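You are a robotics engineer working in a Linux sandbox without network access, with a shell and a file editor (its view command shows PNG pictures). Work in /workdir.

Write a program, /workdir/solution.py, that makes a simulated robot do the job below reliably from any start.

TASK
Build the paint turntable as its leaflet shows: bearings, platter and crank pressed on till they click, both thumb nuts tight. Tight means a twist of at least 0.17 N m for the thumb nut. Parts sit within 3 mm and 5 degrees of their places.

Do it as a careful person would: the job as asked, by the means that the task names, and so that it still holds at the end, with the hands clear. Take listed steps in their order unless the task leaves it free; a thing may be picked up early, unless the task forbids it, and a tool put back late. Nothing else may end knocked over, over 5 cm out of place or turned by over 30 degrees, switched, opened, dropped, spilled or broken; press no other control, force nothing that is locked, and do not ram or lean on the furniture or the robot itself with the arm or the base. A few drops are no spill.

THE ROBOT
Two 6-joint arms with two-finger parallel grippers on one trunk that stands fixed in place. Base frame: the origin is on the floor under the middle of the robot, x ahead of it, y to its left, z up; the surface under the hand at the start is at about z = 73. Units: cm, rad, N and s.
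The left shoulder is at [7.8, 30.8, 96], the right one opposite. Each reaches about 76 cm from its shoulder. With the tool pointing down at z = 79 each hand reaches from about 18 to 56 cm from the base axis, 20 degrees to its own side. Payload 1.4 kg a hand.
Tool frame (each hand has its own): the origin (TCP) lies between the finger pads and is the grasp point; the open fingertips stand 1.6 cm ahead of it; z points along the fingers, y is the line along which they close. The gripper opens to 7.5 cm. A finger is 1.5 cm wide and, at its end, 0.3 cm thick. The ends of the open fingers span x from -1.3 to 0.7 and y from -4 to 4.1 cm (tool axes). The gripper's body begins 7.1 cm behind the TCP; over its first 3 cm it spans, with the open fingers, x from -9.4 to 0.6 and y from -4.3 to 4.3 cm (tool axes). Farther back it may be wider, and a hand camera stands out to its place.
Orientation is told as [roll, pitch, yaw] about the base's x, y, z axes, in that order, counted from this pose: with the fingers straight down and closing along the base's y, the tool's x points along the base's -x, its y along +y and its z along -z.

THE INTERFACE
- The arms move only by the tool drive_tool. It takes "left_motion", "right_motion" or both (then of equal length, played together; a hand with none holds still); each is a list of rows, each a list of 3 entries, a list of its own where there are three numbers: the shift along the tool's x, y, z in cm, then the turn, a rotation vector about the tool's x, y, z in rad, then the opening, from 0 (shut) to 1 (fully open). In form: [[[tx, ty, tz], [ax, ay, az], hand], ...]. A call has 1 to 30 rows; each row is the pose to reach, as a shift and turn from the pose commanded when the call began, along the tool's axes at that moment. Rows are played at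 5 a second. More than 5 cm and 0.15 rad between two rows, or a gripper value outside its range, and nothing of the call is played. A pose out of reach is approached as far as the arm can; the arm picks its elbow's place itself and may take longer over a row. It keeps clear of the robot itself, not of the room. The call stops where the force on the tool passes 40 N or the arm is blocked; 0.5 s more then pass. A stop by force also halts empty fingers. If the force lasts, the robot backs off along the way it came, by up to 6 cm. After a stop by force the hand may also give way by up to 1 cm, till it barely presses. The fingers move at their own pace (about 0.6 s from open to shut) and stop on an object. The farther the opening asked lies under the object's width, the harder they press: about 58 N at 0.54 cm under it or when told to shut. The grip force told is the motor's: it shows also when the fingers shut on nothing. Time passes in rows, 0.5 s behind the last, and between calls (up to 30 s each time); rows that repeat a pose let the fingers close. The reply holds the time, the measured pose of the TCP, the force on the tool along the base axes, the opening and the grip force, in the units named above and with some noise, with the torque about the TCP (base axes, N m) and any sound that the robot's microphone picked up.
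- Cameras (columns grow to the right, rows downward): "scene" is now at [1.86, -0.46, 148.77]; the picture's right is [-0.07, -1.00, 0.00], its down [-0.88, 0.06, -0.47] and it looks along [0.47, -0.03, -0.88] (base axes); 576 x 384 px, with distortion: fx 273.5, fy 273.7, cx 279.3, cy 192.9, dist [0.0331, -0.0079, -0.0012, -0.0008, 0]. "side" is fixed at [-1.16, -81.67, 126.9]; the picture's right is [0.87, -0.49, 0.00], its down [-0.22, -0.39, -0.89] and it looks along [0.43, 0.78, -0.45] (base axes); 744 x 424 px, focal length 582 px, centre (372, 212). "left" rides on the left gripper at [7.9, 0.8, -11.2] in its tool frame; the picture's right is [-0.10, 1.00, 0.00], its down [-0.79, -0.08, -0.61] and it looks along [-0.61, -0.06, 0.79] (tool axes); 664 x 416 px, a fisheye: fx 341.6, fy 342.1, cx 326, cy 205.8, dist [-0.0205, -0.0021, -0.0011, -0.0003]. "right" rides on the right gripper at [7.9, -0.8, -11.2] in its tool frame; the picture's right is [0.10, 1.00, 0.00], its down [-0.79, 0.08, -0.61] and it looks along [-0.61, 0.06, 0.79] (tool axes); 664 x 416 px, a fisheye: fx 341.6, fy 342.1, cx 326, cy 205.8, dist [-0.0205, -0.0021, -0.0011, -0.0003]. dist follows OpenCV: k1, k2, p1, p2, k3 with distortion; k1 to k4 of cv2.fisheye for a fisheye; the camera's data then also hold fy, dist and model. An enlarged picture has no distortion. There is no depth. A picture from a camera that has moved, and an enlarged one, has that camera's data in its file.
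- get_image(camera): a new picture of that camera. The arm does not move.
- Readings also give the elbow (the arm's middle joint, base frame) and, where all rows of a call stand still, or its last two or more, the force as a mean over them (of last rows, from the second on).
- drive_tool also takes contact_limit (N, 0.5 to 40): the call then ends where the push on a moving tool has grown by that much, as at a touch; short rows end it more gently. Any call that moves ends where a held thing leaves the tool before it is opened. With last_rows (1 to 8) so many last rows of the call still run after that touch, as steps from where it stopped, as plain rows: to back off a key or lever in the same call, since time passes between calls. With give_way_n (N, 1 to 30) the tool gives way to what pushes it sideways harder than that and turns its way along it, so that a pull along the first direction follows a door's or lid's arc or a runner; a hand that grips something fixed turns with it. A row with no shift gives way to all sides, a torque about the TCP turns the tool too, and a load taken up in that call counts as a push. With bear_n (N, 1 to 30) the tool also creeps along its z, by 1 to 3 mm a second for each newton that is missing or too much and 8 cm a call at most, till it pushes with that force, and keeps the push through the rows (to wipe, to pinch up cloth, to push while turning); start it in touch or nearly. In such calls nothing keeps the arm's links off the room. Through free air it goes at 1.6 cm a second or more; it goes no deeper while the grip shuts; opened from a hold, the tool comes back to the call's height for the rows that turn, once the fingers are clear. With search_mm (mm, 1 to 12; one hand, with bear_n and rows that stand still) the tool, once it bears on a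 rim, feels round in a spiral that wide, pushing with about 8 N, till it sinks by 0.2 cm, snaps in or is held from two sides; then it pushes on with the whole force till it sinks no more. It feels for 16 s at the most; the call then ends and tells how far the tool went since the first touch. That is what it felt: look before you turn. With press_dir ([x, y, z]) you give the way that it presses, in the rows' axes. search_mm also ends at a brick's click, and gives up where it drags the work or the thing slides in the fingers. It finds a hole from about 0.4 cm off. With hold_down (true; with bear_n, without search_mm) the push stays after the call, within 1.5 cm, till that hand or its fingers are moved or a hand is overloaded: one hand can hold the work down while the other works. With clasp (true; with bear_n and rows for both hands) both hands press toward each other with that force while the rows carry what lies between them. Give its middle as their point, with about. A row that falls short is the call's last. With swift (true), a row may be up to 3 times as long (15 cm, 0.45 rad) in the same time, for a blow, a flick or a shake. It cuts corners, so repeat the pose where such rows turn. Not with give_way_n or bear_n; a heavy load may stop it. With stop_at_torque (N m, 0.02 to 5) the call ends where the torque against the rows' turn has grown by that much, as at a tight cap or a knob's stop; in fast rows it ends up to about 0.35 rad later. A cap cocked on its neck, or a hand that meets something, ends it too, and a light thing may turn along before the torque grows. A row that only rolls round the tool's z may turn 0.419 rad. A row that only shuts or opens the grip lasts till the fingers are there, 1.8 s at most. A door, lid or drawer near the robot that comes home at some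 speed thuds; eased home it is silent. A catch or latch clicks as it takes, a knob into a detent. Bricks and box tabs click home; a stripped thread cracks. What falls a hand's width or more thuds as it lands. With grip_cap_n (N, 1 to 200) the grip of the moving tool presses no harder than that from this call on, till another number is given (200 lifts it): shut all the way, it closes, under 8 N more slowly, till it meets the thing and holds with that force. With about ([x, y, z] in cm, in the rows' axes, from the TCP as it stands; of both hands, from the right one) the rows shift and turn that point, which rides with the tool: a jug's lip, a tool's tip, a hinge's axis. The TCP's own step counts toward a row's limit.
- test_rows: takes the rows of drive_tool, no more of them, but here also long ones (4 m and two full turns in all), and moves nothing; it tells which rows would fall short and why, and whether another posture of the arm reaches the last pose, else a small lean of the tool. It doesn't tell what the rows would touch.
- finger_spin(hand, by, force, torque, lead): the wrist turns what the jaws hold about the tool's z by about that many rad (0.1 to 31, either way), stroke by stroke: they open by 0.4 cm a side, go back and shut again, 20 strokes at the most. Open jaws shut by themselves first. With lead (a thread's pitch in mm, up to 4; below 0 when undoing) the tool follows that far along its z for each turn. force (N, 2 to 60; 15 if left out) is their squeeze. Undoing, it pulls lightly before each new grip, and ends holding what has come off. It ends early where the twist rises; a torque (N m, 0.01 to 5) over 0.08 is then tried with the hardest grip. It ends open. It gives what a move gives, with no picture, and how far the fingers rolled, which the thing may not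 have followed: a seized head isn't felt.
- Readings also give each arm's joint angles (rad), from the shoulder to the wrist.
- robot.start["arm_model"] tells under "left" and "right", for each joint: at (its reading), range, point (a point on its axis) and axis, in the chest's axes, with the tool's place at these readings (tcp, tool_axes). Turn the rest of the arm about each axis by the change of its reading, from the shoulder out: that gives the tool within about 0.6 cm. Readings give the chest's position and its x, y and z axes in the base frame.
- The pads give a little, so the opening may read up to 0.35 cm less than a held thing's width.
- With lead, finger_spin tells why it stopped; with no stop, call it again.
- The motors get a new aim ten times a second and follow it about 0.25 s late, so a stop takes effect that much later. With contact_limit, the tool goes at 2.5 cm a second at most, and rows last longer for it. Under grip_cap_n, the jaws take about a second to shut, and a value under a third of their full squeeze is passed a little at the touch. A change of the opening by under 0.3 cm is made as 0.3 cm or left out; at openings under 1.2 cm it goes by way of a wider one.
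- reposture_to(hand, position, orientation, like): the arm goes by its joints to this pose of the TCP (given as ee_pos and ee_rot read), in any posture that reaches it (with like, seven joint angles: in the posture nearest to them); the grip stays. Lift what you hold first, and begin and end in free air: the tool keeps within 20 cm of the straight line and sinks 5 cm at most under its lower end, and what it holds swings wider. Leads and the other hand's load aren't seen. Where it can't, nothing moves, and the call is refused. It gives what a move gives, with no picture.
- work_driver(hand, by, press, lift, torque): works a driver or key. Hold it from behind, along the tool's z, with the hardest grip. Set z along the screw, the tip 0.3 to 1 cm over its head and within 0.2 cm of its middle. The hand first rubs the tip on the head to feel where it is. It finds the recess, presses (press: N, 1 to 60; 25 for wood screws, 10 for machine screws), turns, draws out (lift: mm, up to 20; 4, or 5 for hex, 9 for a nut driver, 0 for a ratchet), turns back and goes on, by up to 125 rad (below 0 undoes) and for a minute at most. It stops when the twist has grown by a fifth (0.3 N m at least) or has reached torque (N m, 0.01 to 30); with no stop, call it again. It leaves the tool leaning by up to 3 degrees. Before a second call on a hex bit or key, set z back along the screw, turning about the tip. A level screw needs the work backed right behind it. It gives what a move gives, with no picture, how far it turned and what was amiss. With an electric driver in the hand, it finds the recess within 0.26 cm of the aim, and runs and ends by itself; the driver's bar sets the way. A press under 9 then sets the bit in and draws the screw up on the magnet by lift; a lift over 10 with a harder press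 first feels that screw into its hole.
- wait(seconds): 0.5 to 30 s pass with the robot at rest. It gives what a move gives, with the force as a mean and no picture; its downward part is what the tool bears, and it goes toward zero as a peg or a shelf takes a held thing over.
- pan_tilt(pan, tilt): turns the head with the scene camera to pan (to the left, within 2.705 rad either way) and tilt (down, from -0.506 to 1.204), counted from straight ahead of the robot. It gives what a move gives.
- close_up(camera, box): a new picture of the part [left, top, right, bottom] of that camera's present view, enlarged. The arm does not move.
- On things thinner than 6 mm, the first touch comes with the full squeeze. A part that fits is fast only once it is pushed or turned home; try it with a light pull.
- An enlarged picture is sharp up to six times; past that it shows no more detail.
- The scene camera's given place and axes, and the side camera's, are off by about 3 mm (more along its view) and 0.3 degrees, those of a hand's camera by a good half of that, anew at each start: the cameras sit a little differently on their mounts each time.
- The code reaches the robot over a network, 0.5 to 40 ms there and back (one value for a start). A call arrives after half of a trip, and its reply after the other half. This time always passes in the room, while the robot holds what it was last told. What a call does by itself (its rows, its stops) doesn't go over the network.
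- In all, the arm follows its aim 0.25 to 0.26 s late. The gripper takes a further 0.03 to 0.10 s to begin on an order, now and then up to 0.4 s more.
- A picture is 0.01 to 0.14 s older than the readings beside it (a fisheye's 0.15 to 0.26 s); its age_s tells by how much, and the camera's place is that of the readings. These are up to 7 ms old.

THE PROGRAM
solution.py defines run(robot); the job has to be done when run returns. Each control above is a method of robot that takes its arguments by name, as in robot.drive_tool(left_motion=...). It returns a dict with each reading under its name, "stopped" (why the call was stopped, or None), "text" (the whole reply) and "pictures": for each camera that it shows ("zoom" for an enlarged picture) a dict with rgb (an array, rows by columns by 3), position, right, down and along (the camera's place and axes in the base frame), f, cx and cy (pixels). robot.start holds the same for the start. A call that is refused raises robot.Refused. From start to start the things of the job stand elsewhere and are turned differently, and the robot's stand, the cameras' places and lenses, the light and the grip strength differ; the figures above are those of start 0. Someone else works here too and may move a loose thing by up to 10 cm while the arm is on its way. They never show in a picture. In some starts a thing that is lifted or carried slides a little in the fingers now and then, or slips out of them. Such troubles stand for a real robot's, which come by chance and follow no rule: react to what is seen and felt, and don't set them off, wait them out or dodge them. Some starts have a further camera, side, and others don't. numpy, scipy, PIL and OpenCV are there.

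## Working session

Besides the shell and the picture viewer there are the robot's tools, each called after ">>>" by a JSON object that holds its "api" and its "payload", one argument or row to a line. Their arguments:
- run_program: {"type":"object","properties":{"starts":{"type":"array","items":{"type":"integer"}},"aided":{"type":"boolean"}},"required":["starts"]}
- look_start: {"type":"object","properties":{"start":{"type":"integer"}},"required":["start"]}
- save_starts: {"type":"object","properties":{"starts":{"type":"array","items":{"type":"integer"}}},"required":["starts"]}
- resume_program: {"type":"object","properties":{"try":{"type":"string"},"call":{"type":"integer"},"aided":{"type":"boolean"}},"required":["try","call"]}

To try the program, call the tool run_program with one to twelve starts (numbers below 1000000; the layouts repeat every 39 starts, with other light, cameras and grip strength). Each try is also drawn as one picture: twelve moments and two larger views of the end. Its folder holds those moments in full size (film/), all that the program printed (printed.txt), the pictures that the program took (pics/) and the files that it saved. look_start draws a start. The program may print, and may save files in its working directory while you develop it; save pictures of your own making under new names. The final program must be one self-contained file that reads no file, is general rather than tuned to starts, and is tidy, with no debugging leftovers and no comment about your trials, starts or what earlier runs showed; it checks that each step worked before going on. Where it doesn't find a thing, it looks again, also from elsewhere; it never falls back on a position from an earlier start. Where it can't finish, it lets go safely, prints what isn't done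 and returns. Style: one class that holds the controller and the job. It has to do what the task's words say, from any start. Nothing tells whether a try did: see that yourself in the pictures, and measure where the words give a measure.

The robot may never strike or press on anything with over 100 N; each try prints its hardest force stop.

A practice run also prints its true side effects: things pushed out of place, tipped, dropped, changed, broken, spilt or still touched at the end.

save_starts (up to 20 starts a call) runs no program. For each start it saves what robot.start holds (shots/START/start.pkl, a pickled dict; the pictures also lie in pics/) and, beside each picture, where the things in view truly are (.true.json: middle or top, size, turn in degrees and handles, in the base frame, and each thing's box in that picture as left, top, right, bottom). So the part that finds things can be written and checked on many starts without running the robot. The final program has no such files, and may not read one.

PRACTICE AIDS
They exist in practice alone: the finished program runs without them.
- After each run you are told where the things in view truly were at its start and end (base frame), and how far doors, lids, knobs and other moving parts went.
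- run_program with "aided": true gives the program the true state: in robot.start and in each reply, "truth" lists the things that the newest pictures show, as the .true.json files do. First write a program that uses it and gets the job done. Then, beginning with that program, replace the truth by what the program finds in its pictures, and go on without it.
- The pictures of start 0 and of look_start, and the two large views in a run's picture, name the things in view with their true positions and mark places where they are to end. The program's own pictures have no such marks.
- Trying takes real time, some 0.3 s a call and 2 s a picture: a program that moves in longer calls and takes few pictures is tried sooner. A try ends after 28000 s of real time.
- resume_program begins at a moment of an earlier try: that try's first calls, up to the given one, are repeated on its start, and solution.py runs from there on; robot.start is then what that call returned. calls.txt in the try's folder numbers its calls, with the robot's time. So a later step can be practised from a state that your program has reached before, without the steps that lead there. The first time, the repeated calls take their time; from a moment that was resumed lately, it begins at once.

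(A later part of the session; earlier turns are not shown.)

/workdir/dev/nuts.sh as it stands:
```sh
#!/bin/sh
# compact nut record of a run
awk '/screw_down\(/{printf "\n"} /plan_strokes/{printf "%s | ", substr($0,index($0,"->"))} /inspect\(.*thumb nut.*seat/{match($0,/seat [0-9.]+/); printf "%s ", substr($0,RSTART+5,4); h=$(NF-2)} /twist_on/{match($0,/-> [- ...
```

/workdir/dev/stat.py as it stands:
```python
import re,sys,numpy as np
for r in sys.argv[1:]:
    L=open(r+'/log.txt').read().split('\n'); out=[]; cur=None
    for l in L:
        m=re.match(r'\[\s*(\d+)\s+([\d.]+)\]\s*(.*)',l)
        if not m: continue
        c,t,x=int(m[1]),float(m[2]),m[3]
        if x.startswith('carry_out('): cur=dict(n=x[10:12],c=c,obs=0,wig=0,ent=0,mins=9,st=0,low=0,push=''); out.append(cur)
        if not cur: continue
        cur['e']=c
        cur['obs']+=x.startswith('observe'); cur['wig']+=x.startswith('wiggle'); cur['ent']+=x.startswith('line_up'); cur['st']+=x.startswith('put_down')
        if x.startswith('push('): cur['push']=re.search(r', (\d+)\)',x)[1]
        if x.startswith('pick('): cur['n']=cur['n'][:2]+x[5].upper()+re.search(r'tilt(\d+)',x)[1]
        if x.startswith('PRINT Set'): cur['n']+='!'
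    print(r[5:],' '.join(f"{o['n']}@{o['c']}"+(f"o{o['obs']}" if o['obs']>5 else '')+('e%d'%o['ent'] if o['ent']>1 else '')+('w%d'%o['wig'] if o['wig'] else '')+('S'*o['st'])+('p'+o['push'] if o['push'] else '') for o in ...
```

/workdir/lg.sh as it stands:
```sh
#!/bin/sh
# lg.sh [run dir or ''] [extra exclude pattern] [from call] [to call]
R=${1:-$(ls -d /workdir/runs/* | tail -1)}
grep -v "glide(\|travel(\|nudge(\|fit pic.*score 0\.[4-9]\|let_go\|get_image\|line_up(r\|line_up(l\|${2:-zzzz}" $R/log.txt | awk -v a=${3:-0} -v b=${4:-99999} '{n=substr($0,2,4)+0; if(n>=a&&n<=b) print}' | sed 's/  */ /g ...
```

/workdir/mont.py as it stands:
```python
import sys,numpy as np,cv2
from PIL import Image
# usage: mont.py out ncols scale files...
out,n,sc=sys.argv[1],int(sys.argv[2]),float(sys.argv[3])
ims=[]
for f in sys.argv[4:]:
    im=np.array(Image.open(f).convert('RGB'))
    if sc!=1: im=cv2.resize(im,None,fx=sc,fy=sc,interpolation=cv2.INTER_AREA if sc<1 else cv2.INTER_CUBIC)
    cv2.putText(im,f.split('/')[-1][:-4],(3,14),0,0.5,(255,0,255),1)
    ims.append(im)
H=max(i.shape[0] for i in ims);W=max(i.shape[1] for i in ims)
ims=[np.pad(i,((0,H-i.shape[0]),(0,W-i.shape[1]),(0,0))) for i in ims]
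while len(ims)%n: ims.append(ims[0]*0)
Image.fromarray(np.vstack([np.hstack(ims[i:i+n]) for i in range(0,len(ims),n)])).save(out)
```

```bash
cd /workdir; python dev/stat.py runs/036*; for s in 0 2 4 5; do echo "== $s"; dev/nuts.sh runs/036_start$s; grep -h "EXP" runs/036_start$s/log.txt; done
```

```text
036_start0 beR8@40p15 beR32@79p21 beR8@134Sp21 blR15@229 yeR18@273o6S grR7@346o8 slR0@401 slR16@442 coR0!@477S coR1@517 thR0@567 thR0@731 plR16@871o17e4p21 crR7@981o14e3SSp21 real 2965 cpu 103 rss 266
036_start1 beR32!@39p9 be!@105p15 be!@128p9 be!@150p15 be!@172p15 be!@192p9 be!@213p15 real 406 cpu 48 rss 240
036_start2 beL8@39p21 beL8@107p21 beL24@168p15 blR40@239 yeL39@291o6 grL24@339o8 slL8@388 slR0@419 coR24@458 thL24@498w1 thR0@697 plL40!@865 plL40!@887S plL24@921o17e4p21 crR1!@1039o7e2SS crR1@1138o9p21 real 3513 cpu 91 rss 234
036_start21 beR0@41p21 beR8@104p15 beL24@162p21 blR24@209 yeR6@251 grR9!@291S grR9!@339 grR9!@354 grR9!@369 grR10!@384 grR10!@400 grR10!@415 real 670 cpu 59 rss 247
036_start26 beL0@41p15 beL8@113p21 beL0@170p15 blR1@209 yeL1@249o9 grR8!@310 grR18!@326 grR17!@342 grR26!@357 grR25!@373 grR16!@388 grR25!@403 real 654 cpu 60 rss 235
036_start4 beR16@40p15 beL40@80p21 beL7!@147 beR32@174Sp15 blR37@257 yeL26@298o9 grR8@382o7 slR24@441 slR0@497o7 coR8@567o6 thR16@630 thR16@855 plL33@1011o17e4p15 crR0!@1132o18e3Sp21 cr!@1321 cr!@1335 cr!@1349 cr!@1363 crR4!@1377S crR22!@1418 real 4325 cpu 148 rss 248
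036_start5 beR8@41p21 beR8@89p21 beR32@134p15 blR32@187 yeR7@236o9 grR32@292o8 slR0@347 slL24@383w1 coR1@431 thR0!@480 th!@656 th!@673 th@695 thR0@735 plR39!@892o10e3S plR0@982o17e3p21 crR44!@1146 crR44!@1164 crR44!@1182 crR44!@1201 crR44!@1219 crR44!@1237 crR44!@1256 real 3769 cpu 122 rss 234
== 0
3.29 
-> right c3.8 n21 tilt0  | 3.37 (0.12) 3.36 (0.07) 3.32 (0.12) 3.28 (0.11) 3.23 (0.10) 3.19 (0.09) 3.15 (0.13) 3.10 (0.10) 3.06 (0.09) 3.03 (0.09) 2.98 (0.09) 2.94 (0.08) 2.90 (0.11) (0.10) (0.08) (0.10) (0.10) (0.09) (0.10) 2.85 (0.04) (0.06) (0.05) (0.08) (0.07) (0.09) (0.09) 2.80 (0.10) (0.07) (0.06) (0.27) (0.41) (0.46) (0.29) 2.77 (0.25) (0.31) (0.28) (0.18) (0.20) (0.16) (0.19) 2.76 (0.41) (0.44) (0.44) 3.50 
-> right c3.9 n21 tilt0  | 3.39 (0.07) 3.41 (0.07) 3.36 (0.10) 3.32 (0.10) 3.29 (0.07) 3.25 (0.05) 3.20 (0.10) 3.16 (0.05) 3.11 (0.07) 3.08 (0.09) 3.03 (0.10) 2.99 (0.07) 2.96 (0.13) 2.92 (0.07) (0.09) (0.03) (0.04) (0.09) (0.09) (0.09) 2.88 (0.05) (0.08) (0.04) (0.18) (0.46) (0.27) (0.34) 
[ 910 1351.5]   EXP platter 906 hd 142 [3.84 3.83 3.45]
[ 928 1369.7]   EXP platter 928 hd 164 [3.18]
[ 947 1390.0]   EXP platter 944 hd 153 [3.71 3.47]
[1089 1583.4]   EXP crank 1084 hd -171 [3.91 3.85 3.82 3.17]
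[1105 1601.3]   EXP crank 1105 hd -145 [3.17]
== 2
3.29 
-> left c8.7 n17 tilt24  | 3.40 (0.13) 3.37 (0.10) 3.35 (0.18) 3.31 (0.10) 3.30 (0.12) 3.26 (0.13) 3.22 (0.12) 3.19 (0.14) 3.16 (0.12) 3.12 (0.15) 3.09 (0.12) 3.05 (0.14) 3.01 (0.19) 2.97 (0.13) 2.94 (0.16) 2.91 (0.10) (0.12) (0.12) (0.14) (0.15) 2.88 (0.08) (0.12) (0.09) (0.12) (0.10) 2.85 (0.10) (0.14) (0.16) (0.14) (0.16) 2.83 (0.15) (0.08) (0.36) (0.31) (0.16) 2.82 (0.35) (0.20) (0.15) (0.21) (0.19) 2.83 (0.24) (0.28) (0.23) (0.23) (0.29) 2.84 (0.56) (0.46) (0.55) 3.52 
-> right c4.2 n21 tilt8  | 3.39 (0.10) 3.36 (0.08) 3.32 (0.09) 3.27 (0.10) 3.24 (0.11) 3.19 (0.10) 3.15 (0.13) 3.10 (0.07) 3.08 (0.08) 3.03 (0.06) 3.00 (0.08) 2.96 (0.07) 2.92 (0.07) (0.07) (0.07) (0.11) (0.09) (0.10) (0.06) 2.88 (0.08) (0.09) (0.04) (0.12) (0.13) (0.07) (0.05) 2.82 (0.06) (0.09) (0.07) (0.21) (0.38) (0.15) (0.16) 2.81 (0.34) (0.42) (0.13) (0.18) (0.20) (0.22) (0.24) 2.80 (0.30) (0.24) (0.27) (0.33) (0.41) (0.54) 
[ 958 1482.1]   EXP platter 958 hd 81 [3.6]
[ 987 1519.0]   EXP platter 979 hd 106 [3.84 3.78 3.75 3.72 3.87 3.86 3.73]
[1002 1537.2]   EXP platter 1002 hd 92 [3.4]
[1104 1671.4]   EXP crank 1104 hd -31 [3.15]
== 4
3.17 
-> right c9.2 n13 tilt24  | 3.49 (0.19) 3.43 (0.12) 3.41 (0.16) 3.38 (0.17) 3.35 (0.15) 3.34 (0.11) 3.31 (0.14) 3.29 (0.15) 3.27 (0.13) 3.24 (0.18) 3.21 (0.13) 3.18 (0.18) 3.16 (0.11) 3.14 (0.12) 3.11 (0.19) 3.09 (0.16) 3.05 (0.13) 3.03 (0.16) 3.01 (0.10) 2.98 (0.14) 2.96 (0.09) 2.94 (0.13) 2.91 (0.10) (0.11) (0.12) (0.16) 2.88 (0.16) (0.09) (0.10) (0.16) 2.85 (0.44) (0.21) (0.12) (0.16) 2.84 (0.16) (0.11) (0.26) (0.24) 2.85 (0.21) (0.29) (0.32) (0.35) 2.85 (0.53) (0.34) 3.55 
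-> right c4.4 n21 tilt8  | 3.34 (0.07) 3.35 (0.10) 3.32 (0.15) 3.28 (0.08) 3.25 (0.10) 3.19 (0.08) 3.15 (0.09) 3.13 (0.09) 3.08 (0.08) 3.05 (0.13) 3.00 (0.09) 2.96 (0.08) 2.92 (0.08) (0.09) (0.06) (0.12) (0.08) (0.09) (0.11) 2.89 (0.07) (0.07) (0.05) (0.08) (0.12) (0.07) (0.04) 2.84 (0.11) (0.07) (0.07) (0.10) (0.07) (0.19) (0.23) 2.80 (0.36) (0.12) (0.11) (0.11) (0.17) (0.20) (0.21) 2.79 (0.50) (0.46) (0.18) (0.29) (0.31) (0.36) (0.35) 
[1061 1603.9]   EXP platter 1056 hd 50 [3.8  3.86 3.78 3.47]
[1078 1623.6]   EXP platter 1078 hd 75 [3.27]
[1094 1642.9]   EXP platter 1091 hd 62 [3.86 3.44]
[1214 1808.5]   EXP crank 1210 hd -109 [3.9  3.68 3.25]
[1243 1837.9]   EXP crank 1243 hd -85 [3.32]
== 5
3.33 
-> right c4.1 n21 tilt0  | 3.33 (0.08) 3.32 (0.07) 3.28 (0.13) 3.20 (0.10) 3.18 (0.10) 3.16 (0.08) 3.11 (0.10) 3.07 (0.10) 3.04 (0.14) 2.99 (0.11) 2.96 (0.10) 2.91 (0.05) (0.08) (0.08) (0.11) (0.09) (0.12) (0.08) 2.87 (0.08) (0.09) (0.09) (0.10) (0.12) (0.09) (0.13) 2.84 (0.08) (0.06) (0.07) (0.10) (0.10) (0.04) (0.11) 2.78 (0.07) (0.08) (0.04) (0.12) (0.33) (0.42) (0.19) 2.75 (0.33) (0.40) (-0.06) 
-> right c5.1 n21 tilt0  | 2.74 
-> right c5.0 n21 tilt0  | 2.78 (0.16) 2.75 
-> right c4.9 n21 tilt0  | 2.76 (0.13) 2.76 (0.12) 2.77 (0.11) (0.11) (0.16) (0.21) (0.23) (0.34) (0.34) 2.73 (0.36) (0.34) (0.26) (0.34) (0.39) (0.44) 3.30 
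-> right c4.2 n21 tilt0  | 3.50 (0.12) 3.50 (0.09) 3.45 (0.05) 3.41 (0.11) 3.37 (0.08) 3.34 (0.11) 3.28 (0.06) 3.25 (0.07) 3.22 (0.10) 3.19 (0.09) 3.14 (0.09) 3.10 (0.09) 3.04 (0.06) 3.02 (0.12) 2.96 (0.11) 2.93 (0.16) 2.93 (0.38) (0.25) (0.11) (0.15) (0.13) (0.25) (0.22) 2.93 (0.48) (0.44) (0.46) 
[ 937 1493.1]   EXP platter 927 hd -169 [4.27 4.42 4.44 4.45 4.31 3.65 3.47]
[ 959 1522.3]   EXP platter 955 hd -145 [3.9  3.56 3.36]
```

```bash
cd /workdir && awk '{n=substr($0,2,4)+0; if(n>=38&&n<=116) print}' runs/036_start1/log.txt | sed 's/  */ /g' | cut -c1-220 | head -70
```

```text
[ 39 60.9] fit pic39 score 0.59 n 566 d(mm) [ 1.02 -0.06 -1.9 ] (deg) [ 0.21 -0.07 0.03] at [57.77 -7.54 74.41] lean 0.2
[ 39 60.9] =calibrate offset [ 0.45 -0.14 0.34 0.07 1.47 -0.84] mount [ 7.93 -0.99 -11.14] origin [0.25 0.21 0.03] base [57.99 -7.28 74.6 ] -97.6 fr [0.28 1.5 1.16 0.86 0.77 0.71] sag [-0.05 0.1 -0.46 0.27 -0.14 -0.28]
[ 39 60.9] carry_out(bearing)
[ 39 60.9] fetch(bearing)
[ 39 60.9] pick(right bearing c5.1 w2.6 tilt32 at [48.46 0.23 73. ] lean 0)
[ 40 63.6] travel(right, [ 0.52 0.91 1.23 0.69 1.07 -0.96], 4.40) tcp [48.41 -0.43 80.19] w 4.39 F [1.4, -0.5, 2.9] q [ 29.44 52.64 70.3 40.22 61.01 -55.28] miss [-0.09 0.42 -0.38 0.62 -0.03 -0.4 ]
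[ 42 64.6] fit pic42 score 0.66 n 502 d(mm) [-1.81 2.84 0.53] (deg) [ 0.51 -0.2 -0.33] at [48.29 0.52 73.06] lean 0.6
[ 43 66.5] glide(right, [48.29 -0.02 76.56], 5) tcp [48.2 -0.19 76.3 ] w 4.39 F [0.5, 0.1, 2.4] err(mm) [-0.85 -1.64 -2.62] deg [-0.23 0.13 0.05]
[ 45 67.5] fit pic45 score 0.59 n 570 d(mm) [-1.02 0.88 -0.17] (deg) [-0.03 0.1 -1.06] at [48.18 0.61 73.04] lean 0.6
[ 46 69.0] glide(right, [48.19 0.07 74.95], 5) tcp [48.08 -0.08 74.83] w 4.39 F [1.2, -0.4, 4.2] err(mm) [-1.07 -1.46 -1.13] deg [-0.2 0.26 0.42]
[ 52 75.0] nudge(right, [0.1 0. 1.15], [48.19 0.6 73.92]) w 4.39 F [-1.7, -0.6, -0.7] pulses 6 d(mm) [ 0.59 -0.14 0.76] brk [1.4 1.46 0.9 ]
[ 54 78.1] glide(right, [48.26 0.04 80.52], 10.00) tcp [48.54 0.07 80.71] w 2.46 F [-0.7, 0.0, -3.0] err(mm) [2.76 0.26 1.91] deg [ 0.16 -0.11 -0.09]
[ 56 79.2] fit pic56 score 0.65 n 490 d(mm) [ 0.15 -1.57 1.29] (deg) [ 0.03 -0.57 -0.38] at [48.52 0.49 78.87] lean 0.8
[ 56 79.2] place(right, bearing)
[ 56 79.2] carry_to(right, bearing)
[ 57 82.8] travel(right, [0.48 1.07 1.03 0.48 1.67 0.22]) tcp [58.19 -3.02 78.95] w 2.46 F [-8.8, -4.8, 0.4] q [27.88 60.88 59.8 26.48 95.33 12.48] miss [ 0.1 -0.66 0.89 -0.87 -0.12 -0.36]
[ 57 82.8] line_up(right, bearing)
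[ 60 84.8] fit pic60 score 0.51 n 250 d(mm) [ 0.1 -0.23 -0.03] (deg) [-0.26 0.1 -0.12] at [58.95 -2.77 77.23] lean 1.0
[ 60 84.8] fit pic60 score 0.59 n 451 d(mm) [0.74 0.45 0.54] (deg) [-0.04 0.05 -0.34] at [58.03 -7.36 74.65] lean 0.1
[ 60 84.8] observe(right, True) w 2.46 F [-10.9, -6.6, 1.3] part [-4.67 0.28 2.58] lean 1.0 hd 20.2
[ 61 86.9] glide(right, [58.35 -3.17 76.79], 4) tcp [58.22 -3.19 76.48] w 2.46 F [0.8, 1.3, 2.8] err(mm) [-1.36 -0.24 -3.13] deg [ 0.13 0.33 -0.11]
[ 69 95.5] nudge(right, [ 0.69 -0.02 1.76], [58.61 -3.14 74.59], None, 9) w 2.46 F [-2.3, -0.7, -0.3] pulses 8 d(mm) [-0.1 0.19 3.98] brk [1.46 1.19 0.9 ]
[ 71 96.5] fit pic71 score 0.62 n 248 d(mm) [-0.01 0.23 -0.05] (deg) [ 0.14 -0.06 0. ] at [58.63 -3.1 74.99] lean 0.6
[ 71 96.5] fit pic71 score 0.63 n 378 d(mm) [-1.87 -0.81 0.65] (deg) [0.14 0.03 0.17] at [57.97 -7.16 74.72] lean 0.1
[ 71 96.5] observe(right, False) w 2.46 F [-2.7, -1.9, -0.5] part [-4.11 0.1 0.27] lean 0.7 hd 19.9
[ 75 100.5] nudge(right, [ 0.68 -0.02 1.77], [58.55 -2.94 74.65], None, 9) w 2.46 F [-1.2, -0.8, -0.6] pulses 4 d(mm) [1.25 0.66 4.4 ] brk [1.39 1.07 0.9 ]
[ 77 101.5] fit pic77 score 0.62 n 248 d(mm) [ 0.02 0.14 -0.06] (deg) [ 0.09 -0.09 0.01] at [58.7 -2.88 75.09] lean 0.1
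[ 77 101.5] fit pic77 score 0.64 n 369 d(mm) [ 0.56 0.35 -0.02] (deg) [-0.05 0.09 -0.01] at [58. -7.22 74.72] lean 0.2
[ 77 101.5] observe(right, False) w 2.46 F [-1.3, -0.6, -0.7] part [-4.4 0.1 0.36] lean 0.2 hd 20.2
[ 78 103.6] lower(right, 0.56, 1) w 2.46 F [-6.2, -3.1, 3.4] part [-4.31 -0.06 -0.18] lean 0.7 hd 20.3
[ 78 103.6] let_go(right)
[ 81 107.3] glide(right, [58.33 -2.89 79.43], 10.00) tcp [58.64 -2.76 79.77] w 3.46 F [-1.7, -0.5, -3.5] err(mm) [3.13 1.35 3.34] deg [-0.21 -0.7 0.18]
[ 84 109.4] fit pic84 score 0.60 n 391 d(mm) [-0.61 0.14 2.09] (deg) [0.09 0.14 0.06] at [58.02 -7.17 74.81] lean 0.2
[ 84 109.4] fit pic84 score 0.52 n 345 d(mm) [0.13 0.06 1.54] (deg) [ 0.07 0. -0.03] at [58.6 -2.95 74.47] lean 0.2
[ 84 109.4] inspect(right, bearing) seat -0.50 base [58.02 -7.17 74.81] -97.7 w 3.46
[ 84 109.4] press(bearing)
[ 84 109.4] reach_over(bearing, 0.90)
[ 85 111.2] travel(right, [0.49 1.09 1.04 0.47 1.69 0.26], 1.60) tcp [57.83 -3.26 77.52] w 1.56 F [0.7, -0.6, 2.8] q [28.12 62.82 58.75 27.55 96.9 14.89] miss [-0.2 0.53 -0.62 0.43 -0.16 0.17]
[ 87 112.2] fit pic87 score 0.59 n 392 d(mm) [-1.09 -1.81 0.54] (deg) [ 0.05 -0.01 0.06] at [57.86 -7.03 74.65] lean 0.1
[ 87 112.2] fit pic87 score 0.49 n 303 d(mm) [0.15 0.01 1.51] (deg) [-0.08 0.02 -0.01] at [58.43 -2.82 74.3 ] lean 0.0
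[ 87 112.2] inspect(right, bearing) seat -0.50 base [57.86 -7.03 74.65] -97.6 w 1.56
[ 88 114.2] glide(right, [58.21 -2.82 77.08], 4) tcp [58.82 -2.59 77.71] w 1.56 F [-11.9, -7.0, 0.9] err(mm) [6.12 2.28 6.34] deg [ 0.06 -1.24 0.27]
[ 90 116.3] nudge(right, [0.6 0. 1.6], [58.42 -2.81 75.05]) w 1.56 F [-6.9, -3.5, 0.1] pulses 2 d(mm) [2.9 2.17 9.68] brk [1.29 1.07 0.9 ]
[ 91 118.6] lower(right, 1.02, 3) w 1.56 F [-3.3, -1.4, 4.8]
[ 91 118.6] push_home(right, 33)
[ 92 121.2] push(right, 9) w 1.56 F [0.2, 0.8, 12.3]
[ 93 123.8] > drive_tool stopped in row 8 (right hand): the arm was blocked (hand on something outside); the commanded pose is now the measured one heard: snap / stops so far: 1 / stopped in row 8 (right hand): the arm w
[ 93 123.8] !! push Setback the right arm stopped: stopped in row 8 (right hand): the arm was blocked (hand on something outside); the commanded pose is now the measured one
[ 93 123.8] PRINT Setback: the right arm stopped: stopped in row 8 (right hand): the arm was blocked (hand on something outside); the commanded pose is now the measured one.
[ 93 123.8] free_hands()
[ 94 125.2] > drive_tool None stops so far: 1
[ 95 127.7] > drive_tool None stops so far: 1
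[ 95 127.7] glide(right, [58.14 -2.79 82.3 ], 5) tcp [57.98 -3.03 81.61] w 2.57 F [-1.5, -1.3, -3.1] err(mm) [-1.6 -2.36 -6.91] deg [ 0.32 1.39 -0.18]
[ 96 128.8] > wait None stops so far: 1
[ 97 129.6] > reposture_to None stops so far: 1
[ 97 129.6] anchor(right) tcp [57.94 -3.02 81.55] w 2.57 F [-0.3, 0.6, 0.2]
[ 97 129.6] survey([-0.12,1.04])
[ 98 135.2] > drive_tool None stops so far: 1
[ 98 135.2] travel(right, [-1.35 0.05 1.8 1.15 1.57 0. ]) tcp [ 11.88 -56.23 96.86] w 2.57 F [2.7, -4.9, 1.6] q [-77.27 2.2 103.99 65.79 90.12 0.02] miss [ 0.08 -0.67 0.86 -0.1 0.12 0.02]
[ 99 136.2] > pan_tilt None stops so far: 1
[ 105 136.2] collect(ns, arr)
[ 105 136.2] =collect missing 
[ 105 136.2] =survey missing base [57.86 -7.03 74.6 ] -97.6
[ 105 136.2] carry_out(bearing)
[ 105 136.2] press(bearing)
[ 105 136.2] reach_over(bearing, 0.90)
[ 106 147.8] > drive_tool None stops so far: 1
[ 106 147.8] travel(right, [0.47 1.07 1.08 0.43 1.54 0.01], 1.60) tcp [57.63 -2.64 77.69] w 1.57 F [-11.2, -5.7, 1.7] q [27.08 61.8 60.66 25.21 87.53 1.34] miss [ 0.2 0.63 -1.05 0.38 -0.88 0.7 ]
[ 107 148.9] > wait None stops so far: 1
[ 108 149.9] > wait None stops so far: 1
```

```bash
cd /workdir && grep -h "blocked" runs/036_start1/log.txt | head -1 | cut -c1-600; grep "push(\|snap" runs/036_start1/log.txt | cut -c1-120; cat dev/load.py | head -40; grep -h "push(" runs/036_start[02456]*/log.txt | sed 's/  */ /g' | cut -c1-80 | awk '{print $4,$5,$(NF-0)}' | head -0
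```

```text
[  93  123.8]       > drive_tool stopped in row 8 (right hand): the arm was blocked (hand on something outside); the commanded pose is now the measured one heard: snap / stops so far: 1 / stopped in row 8 (right hand): the arm was blocked (hand on something outside); the commanded pose is now the measured one
[  92  121.2]    push(right, 9)  w 1.56 F [0.2, 0.8, 12.3]
[  93  123.8]       > drive_tool stopped in row 8 (right hand): the arm was blocked (hand on something outside); the com
[ 113  157.5]    push(right, 9)  w 1.56 F [4.2, 3.0, 12.7]
[ 114  159.7]    push(right, 15)  w 1.56 F [3.3, 1.4, 17.7]
[ 137  198.7]    push(right, 9)  w 1.56 F [0.4, -0.3, 12.9]
[ 158  235.2]    push(right, 9)  w 1.56 F [-8.0, -3.0, 11.4]
[ 159  237.3]    push(right, 15)  w 1.56 F [2.2, 1.2, 20.2]
[ 178  271.3]    push(right, 9)  w 1.56 F [1.2, 1.2, 11.3]
[ 179  273.5]    push(right, 15)  w 1.56 F [3.0, 1.4, 17.9]
[ 199  308.3]    push(right, 9)  w 1.56 F [4.8, 3.0, 12.5]
[ 220  344.6]    push(right, 9)  w 1.56 F [-2.0, -0.8, 12.6]
[ 221  346.8]    push(right, 15)  w 1.56 F [1.7, 0.8, 19.5]
import glob,pickle,time,sys,os
for _f in sorted(glob.glob('/workdir/src/*.py')): exec(compile(open(_f).read(),_f,'exec')) if os.path.basename(_f)<'50' else None
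exec(compile(''.join(open(_f).read() for _f in sorted(glob.glob('/workdir/src/[5-9]*.py'))),'cls','exec'))
sys.path.insert(0,'/workdir')
from summ2 import things_of
np.set_printoptions(precision=2,suppress=True,linewidth=170)
def dec(p):
    p=dict(p); p['rgb']=cv2.imdecode(p['png'],1); return p
def rec_of(s): return pickle.load(open(sorted(glob.glob(f'/workdir/runs/01[5-9]_start{s}/rec.pkl'))[-1],'rb'))
def gam(im): return (255*(np.clip(im,0,255)/255)**.8).astype(np.uint8)
def dots(im,u,col=(255,0,255),r=10):
    for p in u:
        if np.abs(p).max()<5000: cv2.circle(im,tuple(np.round(p*16).astype(int)),r,col,-1,cv2.LINE_AA,4)
    return im
def crop(view,place,patches,size=360,hidden=None,text='',grow=1.3):
    u=pixels(view,outline(view,place,patches)[0])
    if len(u)==0: u=np.array([[0,0],view.image.shape[1::-1]])
    c=(u.min(0)+u.max(0))/2; s=(u.max(0)-u.min(0)).max()*grow+10; sc=size/s
    M=np.array([[sc,0,size/2-c[0]*sc],[0,sc,size/2-c[1]*sc]])
    im=cv2.warpAffine(gam(view.image),M,(size,size),flags=cv2.INTER_CUBIC)
    u=pixels(view,outline(view,place,patches,hidden)[0]); dots(im,u*sc+M[:,2],r=8)
    for i,t in enumerate(text.split('\n')): cv2.putText(im,t,(3,13+14*i),0,.42,(0,0,0),3);cv2.putText(im,t,(3,13+14*i),0,.42,(255,255,0),1)
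    return im
def sheet(ims,n,out='/workdir/pics/m.png'):
    ims=list(ims); H=max(i.shape[0] for i in ims);W=max(i.shape[1] for i in ims)
    ims=[np.pad(i,((0,H-i.shape[0]),(0,W-i.shape[1]),(0,0))) for i in ims]
    while len(ims)%n: ims.append(ims[0]*0)
    cv2.imwrite(out,np.vstack([np.hstack(ims[i:i+n]) for i in range(0,len(ims),n)])[...,::-1])
```

```bash
cd /workdir && ./lg.sh runs/036_start4 "collect\|pan_tilt\|drive_tool None\|wait None" 1243 1430 | cut -c1-190
```

```text
[1243 1837.9] observe(right) w 4.39 F [9.9, 3.8, -0.5] part [3.78 -0.07 3.32] lean 0.7 hd -84.9
[1243 1837.9] EXP crank 1243 hd -85 [3.32]
[1244 1840.1] sink(right, crank, 4.90) w 4.39 F [-2.5, -0.4, -3.6] part [3.69 -0.15 4.9 ] lean 0.4 hd -84.4
[1245 1842.7] sink(right, crank, 4.90, -1.71) w 4.39 F [-10.4, -4.9, -1.1] part [3.52 -0.17 4.9 ] lean 0.3 hd -97.8
[1246 1844.6] enter(right, crank)
[1246 1844.6] carry_to(right, crank)
[1249 1847.3] observe(right, True) w 4.39 F [-11.5, -4.2, -1.2] part [3.48 -0.21 6.16] lean 1.1 hd -109.3
[1257 1855.2] observe(right, False) w 4.39 F [0.3, 0.2, -0.6] part [3.94 0.08 4.44] lean 0.7 hd -109.3
[1267 1864.2] observe(right, False) w 4.39 F [3.0, 1.8, -0.6] part [3.78 0.16 4.23] lean 0.3 hd -109.3
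[1275 1871.5] observe(right, False) w 4.39 F [1.0, 0.7, -0.3] part [3.89 0.07 4.16] lean 0.5 hd -109.2
[1282 1878.3] observe(right, False) w 4.39 F [6.2, 2.3, -0.1] part [3.82 0.03 4.18] lean 0.4 hd -109.2
[1286 1881.9] observe(right, False) w 4.39 F [1.8, 0.1, -1.1] part [3.72 0.26 4.64] lean 0.4 hd -109.1
[1287 1884.3] lower(right, 0.64, 1.00) w 4.39 F [1.9, 0.8, 2.6] part [3.78 0.15 4.15] lean 0.1 hd -109.1
[1288 1886.0] sink(right, crank, 3.20) w 4.39 F [8.8, 4.4, 5.3] part [3.71 0.19 4.11] lean 0.4 hd -109.0
[1290 1887.0] observe(right) w 4.39 F [9.7, 4.0, 4.5] part [3.75 0.2 4.22] lean 0.5 hd -109.2
[1290 1887.0] peck(right, [50.69 -8.4 74.6 ], crank, [3.75 0.2 4.22])
[1291 1889.4] sink(right, crank, 4.57) w 4.39 F [-0.4, -1.6, -2.4] part [3.73 0.11 4.68] lean 0.2 hd -109.2
[1292 1891.2] sink(right, crank, 4.57, -1.75) w 4.39 F [11.1, 5.1, -1.1] part [4.02 0.03 4.38] lean 0.4 hd -100.4
[1293 1893.5] sink(right, crank, 3.20, -1.75) w 4.43 F [-0.5, -1.0, 6.2] part [3.82 -0.11 3.75] lean 0.2 hd -100.0
[1294 1896.0] sink(right, crank, 4.57) w 4.43 F [0.5, -0.7, -3.7] part [3.86 0.06 4.61] lean 0.3 hd -100.3
[1295 1897.8] sink(right, crank, 4.57, -1.59) w 4.43 F [9.4, 5.0, -0.5] part [3.93 0.1 4.47] lean 0.1 hd -91.3
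[1296 1900.1] sink(right, crank, 3.20, -1.59) w 4.43 F [0.8, 1.1, 2.3] part [3.89 -0.07 3.26] lean 0.2 hd -91.2
[1297 1901.9] sink(right, crank, 3.20) w 4.43 F [-5.3, -3.0, -0.2] part [3.87 -0.03 3.3 ] lean 0.2 hd -91.2
[1299 1902.9] observe(right) w 4.43 F [-4.8, -3.0, -0.5] part [3.9 0.01 3.38] lean 0.9 hd -90.4
[1299 1902.9] push_home(right, 27)
[1300 1905.5] push(right, 9) w 4.43 F [0.5, 0.4, 11.4] part [3.71 -0.21 2.94] lean 0.2 hd -90.4
[1301 1907.3] push(right, 15) w 4.43 F [4.2, 1.3, 19.0] part [3.73 -0.23 2.75] lean 0.2 hd -90.4
[1302 1909.0] push(right, 21) w 4.43 F [-1.2, -1.6, 23.7] part [3.68 -0.35 2.59] lean 0.0 hd -90.4
[1309 1917.0] fit pic1309 score 0.22 n 219 d(mm) [0.25 0.13 1.07] (deg) [-0.27 1.31 2.09] at [50.83 -12.26 77.7 ] lean 1.8
[1309 1917.0] !! inspect Setback the crank does not sit at its place
[1309 1917.0] PRINT Setback: the crank does not sit at its place.
[1309 1917.0] free_hands()
[1313 1922.0] > reposture_to None 
[1313 1922.0] anchor(right) tcp [49.65 -12.03 83.52] w 6.44 F [-1.7, -0.8, -1.0]
[1313 1922.0] survey([-0.12,1.04])
[1321 1928.8] =survey missing crank base [50.68 -8.41 74.6 ] -87.1
[1321 1928.8] carry_out(crank)
[1321 1928.8] fetch(crank)
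[1321 1928.8] search(crank)
[1324 1940.2] fit pic1324 score 0.30 n 99 d(mm) [16.88 14.75 36.56] (deg) [-15.31 149.11 -1.45] at [53.99 -40.47 75.31] lean 91.5
[1324 1940.2] fit pic1324 score 0.26 n 56 d(mm) [28.57 18.03 6.9 ] (deg) [58.76 14.8 -137.27] at [54.3 -39.73 75.31] lean 134.1
[1324 1940.2] set_aside([crank], crank)
[1324 1940.2] !! set_aside Setback the crank is out of reach
[1324 1940.2] PRINT Setback: the crank is out of reach.
[1324 1940.2] free_hands()
[1327 1944.9] > reposture_to None 
[1327 1944.9] anchor(right) tcp [34.7 -21.25 85.25] w 7.49 F [1.0, 0.1, -0.4]
[1327 1944.9] survey([0.10,1.00])
[1335 1949.9] =survey missing crank base [50.68 -8.41 74.6 ] -87.1
[1335 1949.9] carry_out(crank)
[1335 1949.9] fetch(crank)
[1335 1949.9] search(crank)
[1338 1961.5] fit pic1338 score 0.24 n 63 d(mm) [-8.54 -0.77 24.31] (deg) [-169.1 -1.74 -49.48] at [50.78 -40. 74.08] lean 89.8
[1338 1961.5] set_aside([crank], crank)
[1338 1961.5] !! set_aside Setback the crank is out of reach
[1338 1961.5] PRINT Setback: the crank is out of reach.
[1338 1961.5] free_hands()
[1341 1966.0] > reposture_to None 
[1341 1966.0] anchor(right) tcp [34.74 -21.52 85.15] w 7.49 F [-0.4, -0.1, -0.1]
[1341 1966.0] survey([-0.30,1.00])
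[1349 1971.1] =survey missing crank base [50.68 -8.41 74.6 ] -87.1
[1349 1971.1] carry_out(crank)
[1349 1971.1] fetch(crank)
[1349 1971.1] search(crank)
[1352 1982.4] fit pic1352 score 0.24 n 103 d(mm) [16.56 11.11 31.69] (deg) [-14.72 149.97 0.95] at [53.67 -40.23 74.95] lean 89.9
[1352 1982.4] fit pic1352 score 0.32 n 49 d(mm) [9.61 0.37 -11.71] (deg) [0.23 -0.08 30.16] at [52.16 -38.21 77.17] lean 179.8
[1352 1982.4] set_aside([crank], crank)
[1352 1982.4] !! set_aside Setback the crank is out of reach
[1352 1982.4] PRINT Setback: the crank is out of reach.
[1352 1982.4] free_hands()
[1355 1987.0] > reposture_to None 
[1355 1987.0] anchor(right) tcp [34.83 -21.29 85.18] w 7.49 F [-1.0, -0.1, -0.2]
[1355 1987.0] survey([-0.12,1.12])
[1363 1991.9] =survey missing crank base [50.68 -8.41 74.6 ] -87.1
[1363 1991.9] carry_out(crank)
[1363 1991.9] fetch(crank)
[1363 1991.9] search(crank)
[1366 2002.7] fit pic1366 score 0.30 n 96 d(mm) [18.31 14.12 34.5 ] (deg) [-14.01 149.62 -1.17] at [54.13 -40.51 75.23] lean 91.6
[1366 2002.7] fit pic1366 score 0.24 n 57 d(mm) [29.2 15.61 6.7 ] (deg) [58.38 14.53 -137.4 ] at [54.37 -39.74 75.33] lean 134.4
[1366 2002.7] set_aside([crank], crank)
[1366 2002.7] !! set_aside Setback the crank is out of reach
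[1366 2002.7] PRINT Setback: the crank is out of reach.
[1366 2002.7] free_hands()
[1369 2007.5] > reposture_to None 
[1369 2007.5] anchor(right) tcp [34.91 -21.15 85.37] w 7.49 F [0.3, -0.3, 0.5]
[1369 2007.5] survey([-0.12,0.96])
[1377 2012.4] =survey missing crank base [50.68 -8.41 74.6 ] -87.1
[1377 2012.4] carry_out(crank)
[1377 2012.4] fetch(crank)
[1377 2012.4] search(crank)
[1380 2024.0] fit pic1380 score 0.27 n 73 d(mm) [-8.76 -0.84 25.88] (deg) [-168.7 -2.31 -50.46] at [50.76 -39.9 74.07] lean 89.6
[1380 2024.0] fit pic1380 score 0.27 n 99 d(mm) [35.46 12.07 4.63] (deg) [-3.19 -0.21 -166.84] at [51.18 -11.08 76.42] lean 89.9
[1380 2024.0] fit pic1380 score 0.27 n 73 d(mm) [-8.76 -0.84 25.88] (deg) [-168.7 -2.31 -50.46] at [50.76 -39.9 74.07] lean 89.6
[1383 2031.1] pick(right crank c2.1 w4.5 tilt4 at [50.72 -12.78 77.63] lean 4)
[1395 2046.2] place(right, crank)
[1395 2046.2] enter(right, crank)
[1395 2046.2] carry_to(right, crank)
[1399 2050.4] fit pic1399 score 0.06 n 455 d(mm) [-1.05 2.92 3.47] (deg) [-0.21 -0.06 0.53] at [50.97 -8.29 74.95] lean 0.2
[1399 2050.4] !! observe Setback the base is not where it was
[1399 2050.4] PRINT Setback: the base is not where it was.
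[1399 2050.4] free_hands()
[1403 2055.5] > reposture_to None 
[1403 2055.5] anchor(right) tcp [47.73 -12.32 81.92] w 4.39 F [0.8, 0.0, -3.4]
[1403 2055.5] put_down(right)
[1403 2055.5] plan_put_down(right, None) -> [42.46 -24.98 75.08] w 4.39 F [0.8, 0.0, -3.4]
[1406 2061.9] lower(right, 4.40, 1) w 4.39 F [-3.9, 2.3, 25.0] part [15.54 -7.46 2.58] lean 2.2 hd -142.8
[1410 2067.9] survey([-0.12,1.04])
[1418 2073.3] =survey missing base [50.68 -8.41 74.6 ] -87.1
[1418 2073.3] carry_out(crank)
[1418 2073.3] fetch(crank)
[1418 2073.3] set_aside([crank], crank)
[1418 2073.3] pick(right crank c62.3 w4.5 tilt22 at [46.71 -25.29 73.2 ] lean 3)
[1422 2086.0] fit pic1422 score 0.10 n 238 d(mm) [19.95 -12.4 15.46] (deg) [-0.76 -4.45 -5.29] at [46.36 -22.88 74.6 ] lean 1.7
[1422 2086.0] !! pick Setback the crank is not where it was
[1422 2086.0] PRINT Setback: the crank is not where it was.
[1422 2086.0] free_hands()
[1426 2091.2] > reposture_to None 
[1426 2091.2] anchor(right) tcp [45.83 -25.12 83.61] w 7.31 F [-0.3, 0.8, -0.9]
[1427 2095.5] PRINT Not done: crank.
[1427 2095.5] real 4325 cpu 148 rss 248
```

```bash
cd /workdir && grep -h "fit pic" runs/036_start5/log.txt | tail -4 | cut -c1-160; grep -h -B2 "!! pick\|!! see\|!! observe" runs/036_start0/log.txt runs/036_start2/log.txt runs/036_start4/log.txt runs/036_start5/log.txt runs/036_start21/log.txt runs/036_start26/log.txt | grep "fit pic.*score 0\.[012]\|!!" | sed 's/  */ /g' | cut -c1-150 | head -50
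```

```text
[1240 1902.5]     fit pic1240 score 0.50 n 259 d(mm) [ 1.01  1.02 -0.14] (deg) [0.39 0.32 0.4 ] at [ 56.55 -37.24  74.09] lean 89.8
[1244 1906.6]     fit pic1244 score 0.28 n 238 d(mm) [ 0.75 -0.44 -0.88] (deg) [-1.75  0.38 -1.7 ] at [ 56.5  -37.34  74.04] lean 88.1
[1259 1927.6]     fit pic1259 score 0.50 n 253 d(mm) [ 1.37  1.23 -0.23] (deg) [0.07 0.28 0.35] at [ 56.55 -37.26  74.11] lean 89.8
[1263 1931.8]     fit pic1263 score 0.28 n 239 d(mm) [ 0.28 -0.79  0.41] (deg) [-1.89  1.   -1.88] at [ 56.52 -37.23  74.03] lean 88.1
[ 498 595.6] fit pic498 score 0.20 n 236 d(mm) [-0.17 -0.04 -0.05] (deg) [0. 0.17 0.02] at [ 36.11 -17.71 79.17] lean 0.6
[ 498 595.6] !! observe Setback the cover is not seen in the hand
[ 874 1370.8] fit pic874 score 0.15 n 540 d(mm) [-2.65 2.35 0.97] (deg) [-0.33 -1.89 0.62] at [67.47 14.44 73.07] lean 2.0
[ 874 1370.8] !! pick Setback the platter is not where it was
[ 902 1410.9] fit pic902 score 0.13 n 445 d(mm) [-2.05 4.4 4.41] (deg) [ 1.47 -4.27 -0.73] at [67.71 14.65 78.78] lean 4.3
[ 902 1410.9] !! pick Setback the platter is not seen in the hand
[ 163 225.8] fit pic163 score 0.00 n 333 d(mm) [-11.3 -17.66 3.64] (deg) [ 2.8 -2.76 11.12] at [40.22 4.3 73.38] lean 3.6
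[ 163 225.8] !! pick Setback the yellow gear is not where it was
[1399 2050.4] fit pic1399 score 0.06 n 455 d(mm) [-1.05 2.92 3.47] (deg) [-0.21 -0.06 0.53] at [50.97 -8.29 74.95] lean 0.2
[1399 2050.4] !! observe Setback the base is not where it was
[1422 2086.0] fit pic1422 score 0.10 n 238 d(mm) [ 19.95 -12.4 15.46] (deg) [-0.76 -4.45 -5.29] at [ 46.36 -22.88 74.6 ] lean 1.7
[1422 2086.0] !! pick Setback the crank is not where it was
[ 963 1530.8] fit pic963 score 0.09 n 440 d(mm) [1.16 0.3 7.24] (deg) [ 1.17 -1.33 0. ] at [ 46.6 -24.63 79.81] lean 1.6
[ 963 1530.8] !! observe Setback the platter is not seen in the hand
[1152 1781.8] fit pic1152 score 0.28 n 239 d(mm) [ 0.33 -0.66 0.58] (deg) [-1.86 0.83 -1.76] at [ 56.47 -37.52 74.03] lean 88.1
[1152 1781.8] !! pick Setback the crank is not where it was
[1170 1806.4] fit pic1170 score 0.25 n 243 d(mm) [0.92 0.18 0.12] (deg) [-2.17 -0.21 -2.3 ] at [ 56.47 -37.26 74.11] lean 87.6
[1170 1806.4] !! pick Setback the crank is not where it was
[1189 1832.1] fit pic1189 score 0.27 n 244 d(mm) [ 0.53 -0.3 1.17] (deg) [-0.78 0.46 -2.48] at [ 56.47 -37.14 74.05] lean 89.3
[1189 1832.1] !! pick Setback the crank is not where it was
[1207 1856.7] fit pic1207 score 0.28 n 244 d(mm) [ 0.47 -0.29 -0.05] (deg) [-0.1 0.28 -2.32] at [ 56.48 -37.27 74.07] lean 89.8
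[1207 1856.7] !! pick Setback the crank is not where it was
[1225 1881.5] fit pic1225 score 0.26 n 241 d(mm) [ 0.76 -0.08 1.3 ] (deg) [-2.54 -0.6 -2.06] at [ 56.46 -37.11 74.11] lean 87.1
[1225 1881.5] !! pick Setback the crank is not where it was
[1244 1906.6] fit pic1244 score 0.28 n 238 d(mm) [ 0.75 -0.44 -0.88] (deg) [-1.75 0.38 -1.7 ] at [ 56.5 -37.34 74.04] lean 88.1
[1244 1906.6] !! pick Setback the crank is not where it was
[1263 1931.8] fit pic1263 score 0.28 n 239 d(mm) [ 0.28 -0.79 0.41] (deg) [-1.89 1. -1.88] at [ 56.52 -37.23 74.03] lean 88.1
[1263 1931.8] !! pick Setback the crank is not where it was
[ 327 417.1] fit pic327 score 0.15 n 246 d(mm) [ 3.67 1.61 -1.24] (deg) [-0.13 -4.79 -0.23] at [34.17 7.96 72.96] lean 17.1
[ 327 417.1] !! pick Setback the green gear is not where it was
[ 342 439.4] fit pic342 score 0.28 n 269 d(mm) [ 4.4 1.28 -2.11] (deg) [-1.15 -7.64 -0.6 ] at [33.8 7.67 72.8 ] lean 8.6
[ 342 439.4] !! pick Setback the green gear is not where it was
[ 357 462.2] fit pic357 score 0.26 n 273 d(mm) [2.15 0.03 1.38] (deg) [-1.25 -9.3 -0.11] at [33.69 7.53 73.15] lean 10.5
[ 357 462.2] !! pick Setback the green gear is not where it was
[ 372 484.9] fit pic372 score 0.28 n 273 d(mm) [ 4.69 1.85 -1.09] (deg) [ 0.04 -8.01 -0.64] at [33.78 7.72 72.91] lean 9.4
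[ 372 484.9] !! pick Setback the green gear is not where it was
[ 388 508.5] fit pic388 score 0.28 n 279 d(mm) [ 5.32 1.31 -2.09] (deg) [ 0.1 -9.34 -0.55] at [33.91 7.7 72.82] lean 11.5
[ 388 508.5] !! pick Setback the green gear is not where it was
[ 403 531.1] fit pic403 score 0.27 n 270 d(mm) [2.64 4.55 0.19] (deg) [ 7.81 -6.36 3.25] at [33.64 7.94 73.04] lean 11.2
[ 403 531.1] !! pick Setback the green gear is not where it was
[ 418 553.8] fit pic418 score 0.23 n 272 d(mm) [ 2.58 3.31 -0.24] (deg) [ 6.51 -4.98 3.53] at [33.64 7.85 73. ] lean 9.4
[ 418 553.8] !! pick Setback the green gear is not where it was
[ 314 380.1] fit pic314 score 0.00 n 255 d(mm) [0.14 0.04 0.04] (deg) [ 0. -0.04 17.7 ] at [ 38.64 -27.13 73.01] lean 0.4
[ 314 380.1] !! pick Setback the green gear is not where it was
[ 329 398.8] fit pic329 score 0.08 n 259 d(mm) [ 9.94 26.62 -5.56] (deg) [-1.4 -2.31 11.08] at [ 25.26 -19.39 73.77] lean 23.9
[ 329 398.8] !! pick Setback the green gear is not where it was
[ 345 419.7] fit pic345 score 0.29 n 252 d(mm) [-0.56 -0.57 -2.66] (deg) [-2.17 -7.51 -3.88] at [ 19.99 -18.31 72.9 ] lean 22.4
[ 345 419.7] !! pick Setback the green gear is not where it was
[ 360 441.4] fit pic360 score 0.20 n 257 d(mm) [-2.08 1.67 -1.58] (deg) [ 0.77 -2.42 -0.73] at [ 19.87 -18.4 73.06] lean 27.4
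[ 360 441.4] !! pick Setback the green gear is not where it was
```

```bash
cd /workdir && R=runs/036_start; python mont.py pics/m.png 4 0.6 ${R}0/v498.jpg ${R}2/v874.jpg ${R}2/v902.jpg ${R}5/v963.jpg ${R}5/v1259.jpg ${R}5/v1263.jpg ${R}4/v1309.jpg ${R}21/v327.jpg ${R}21/v372.jpg ${R}26/v329.jpg ${R}26/v345.jpg ${R}26/v360.jpg
```

```text
(no output)
```

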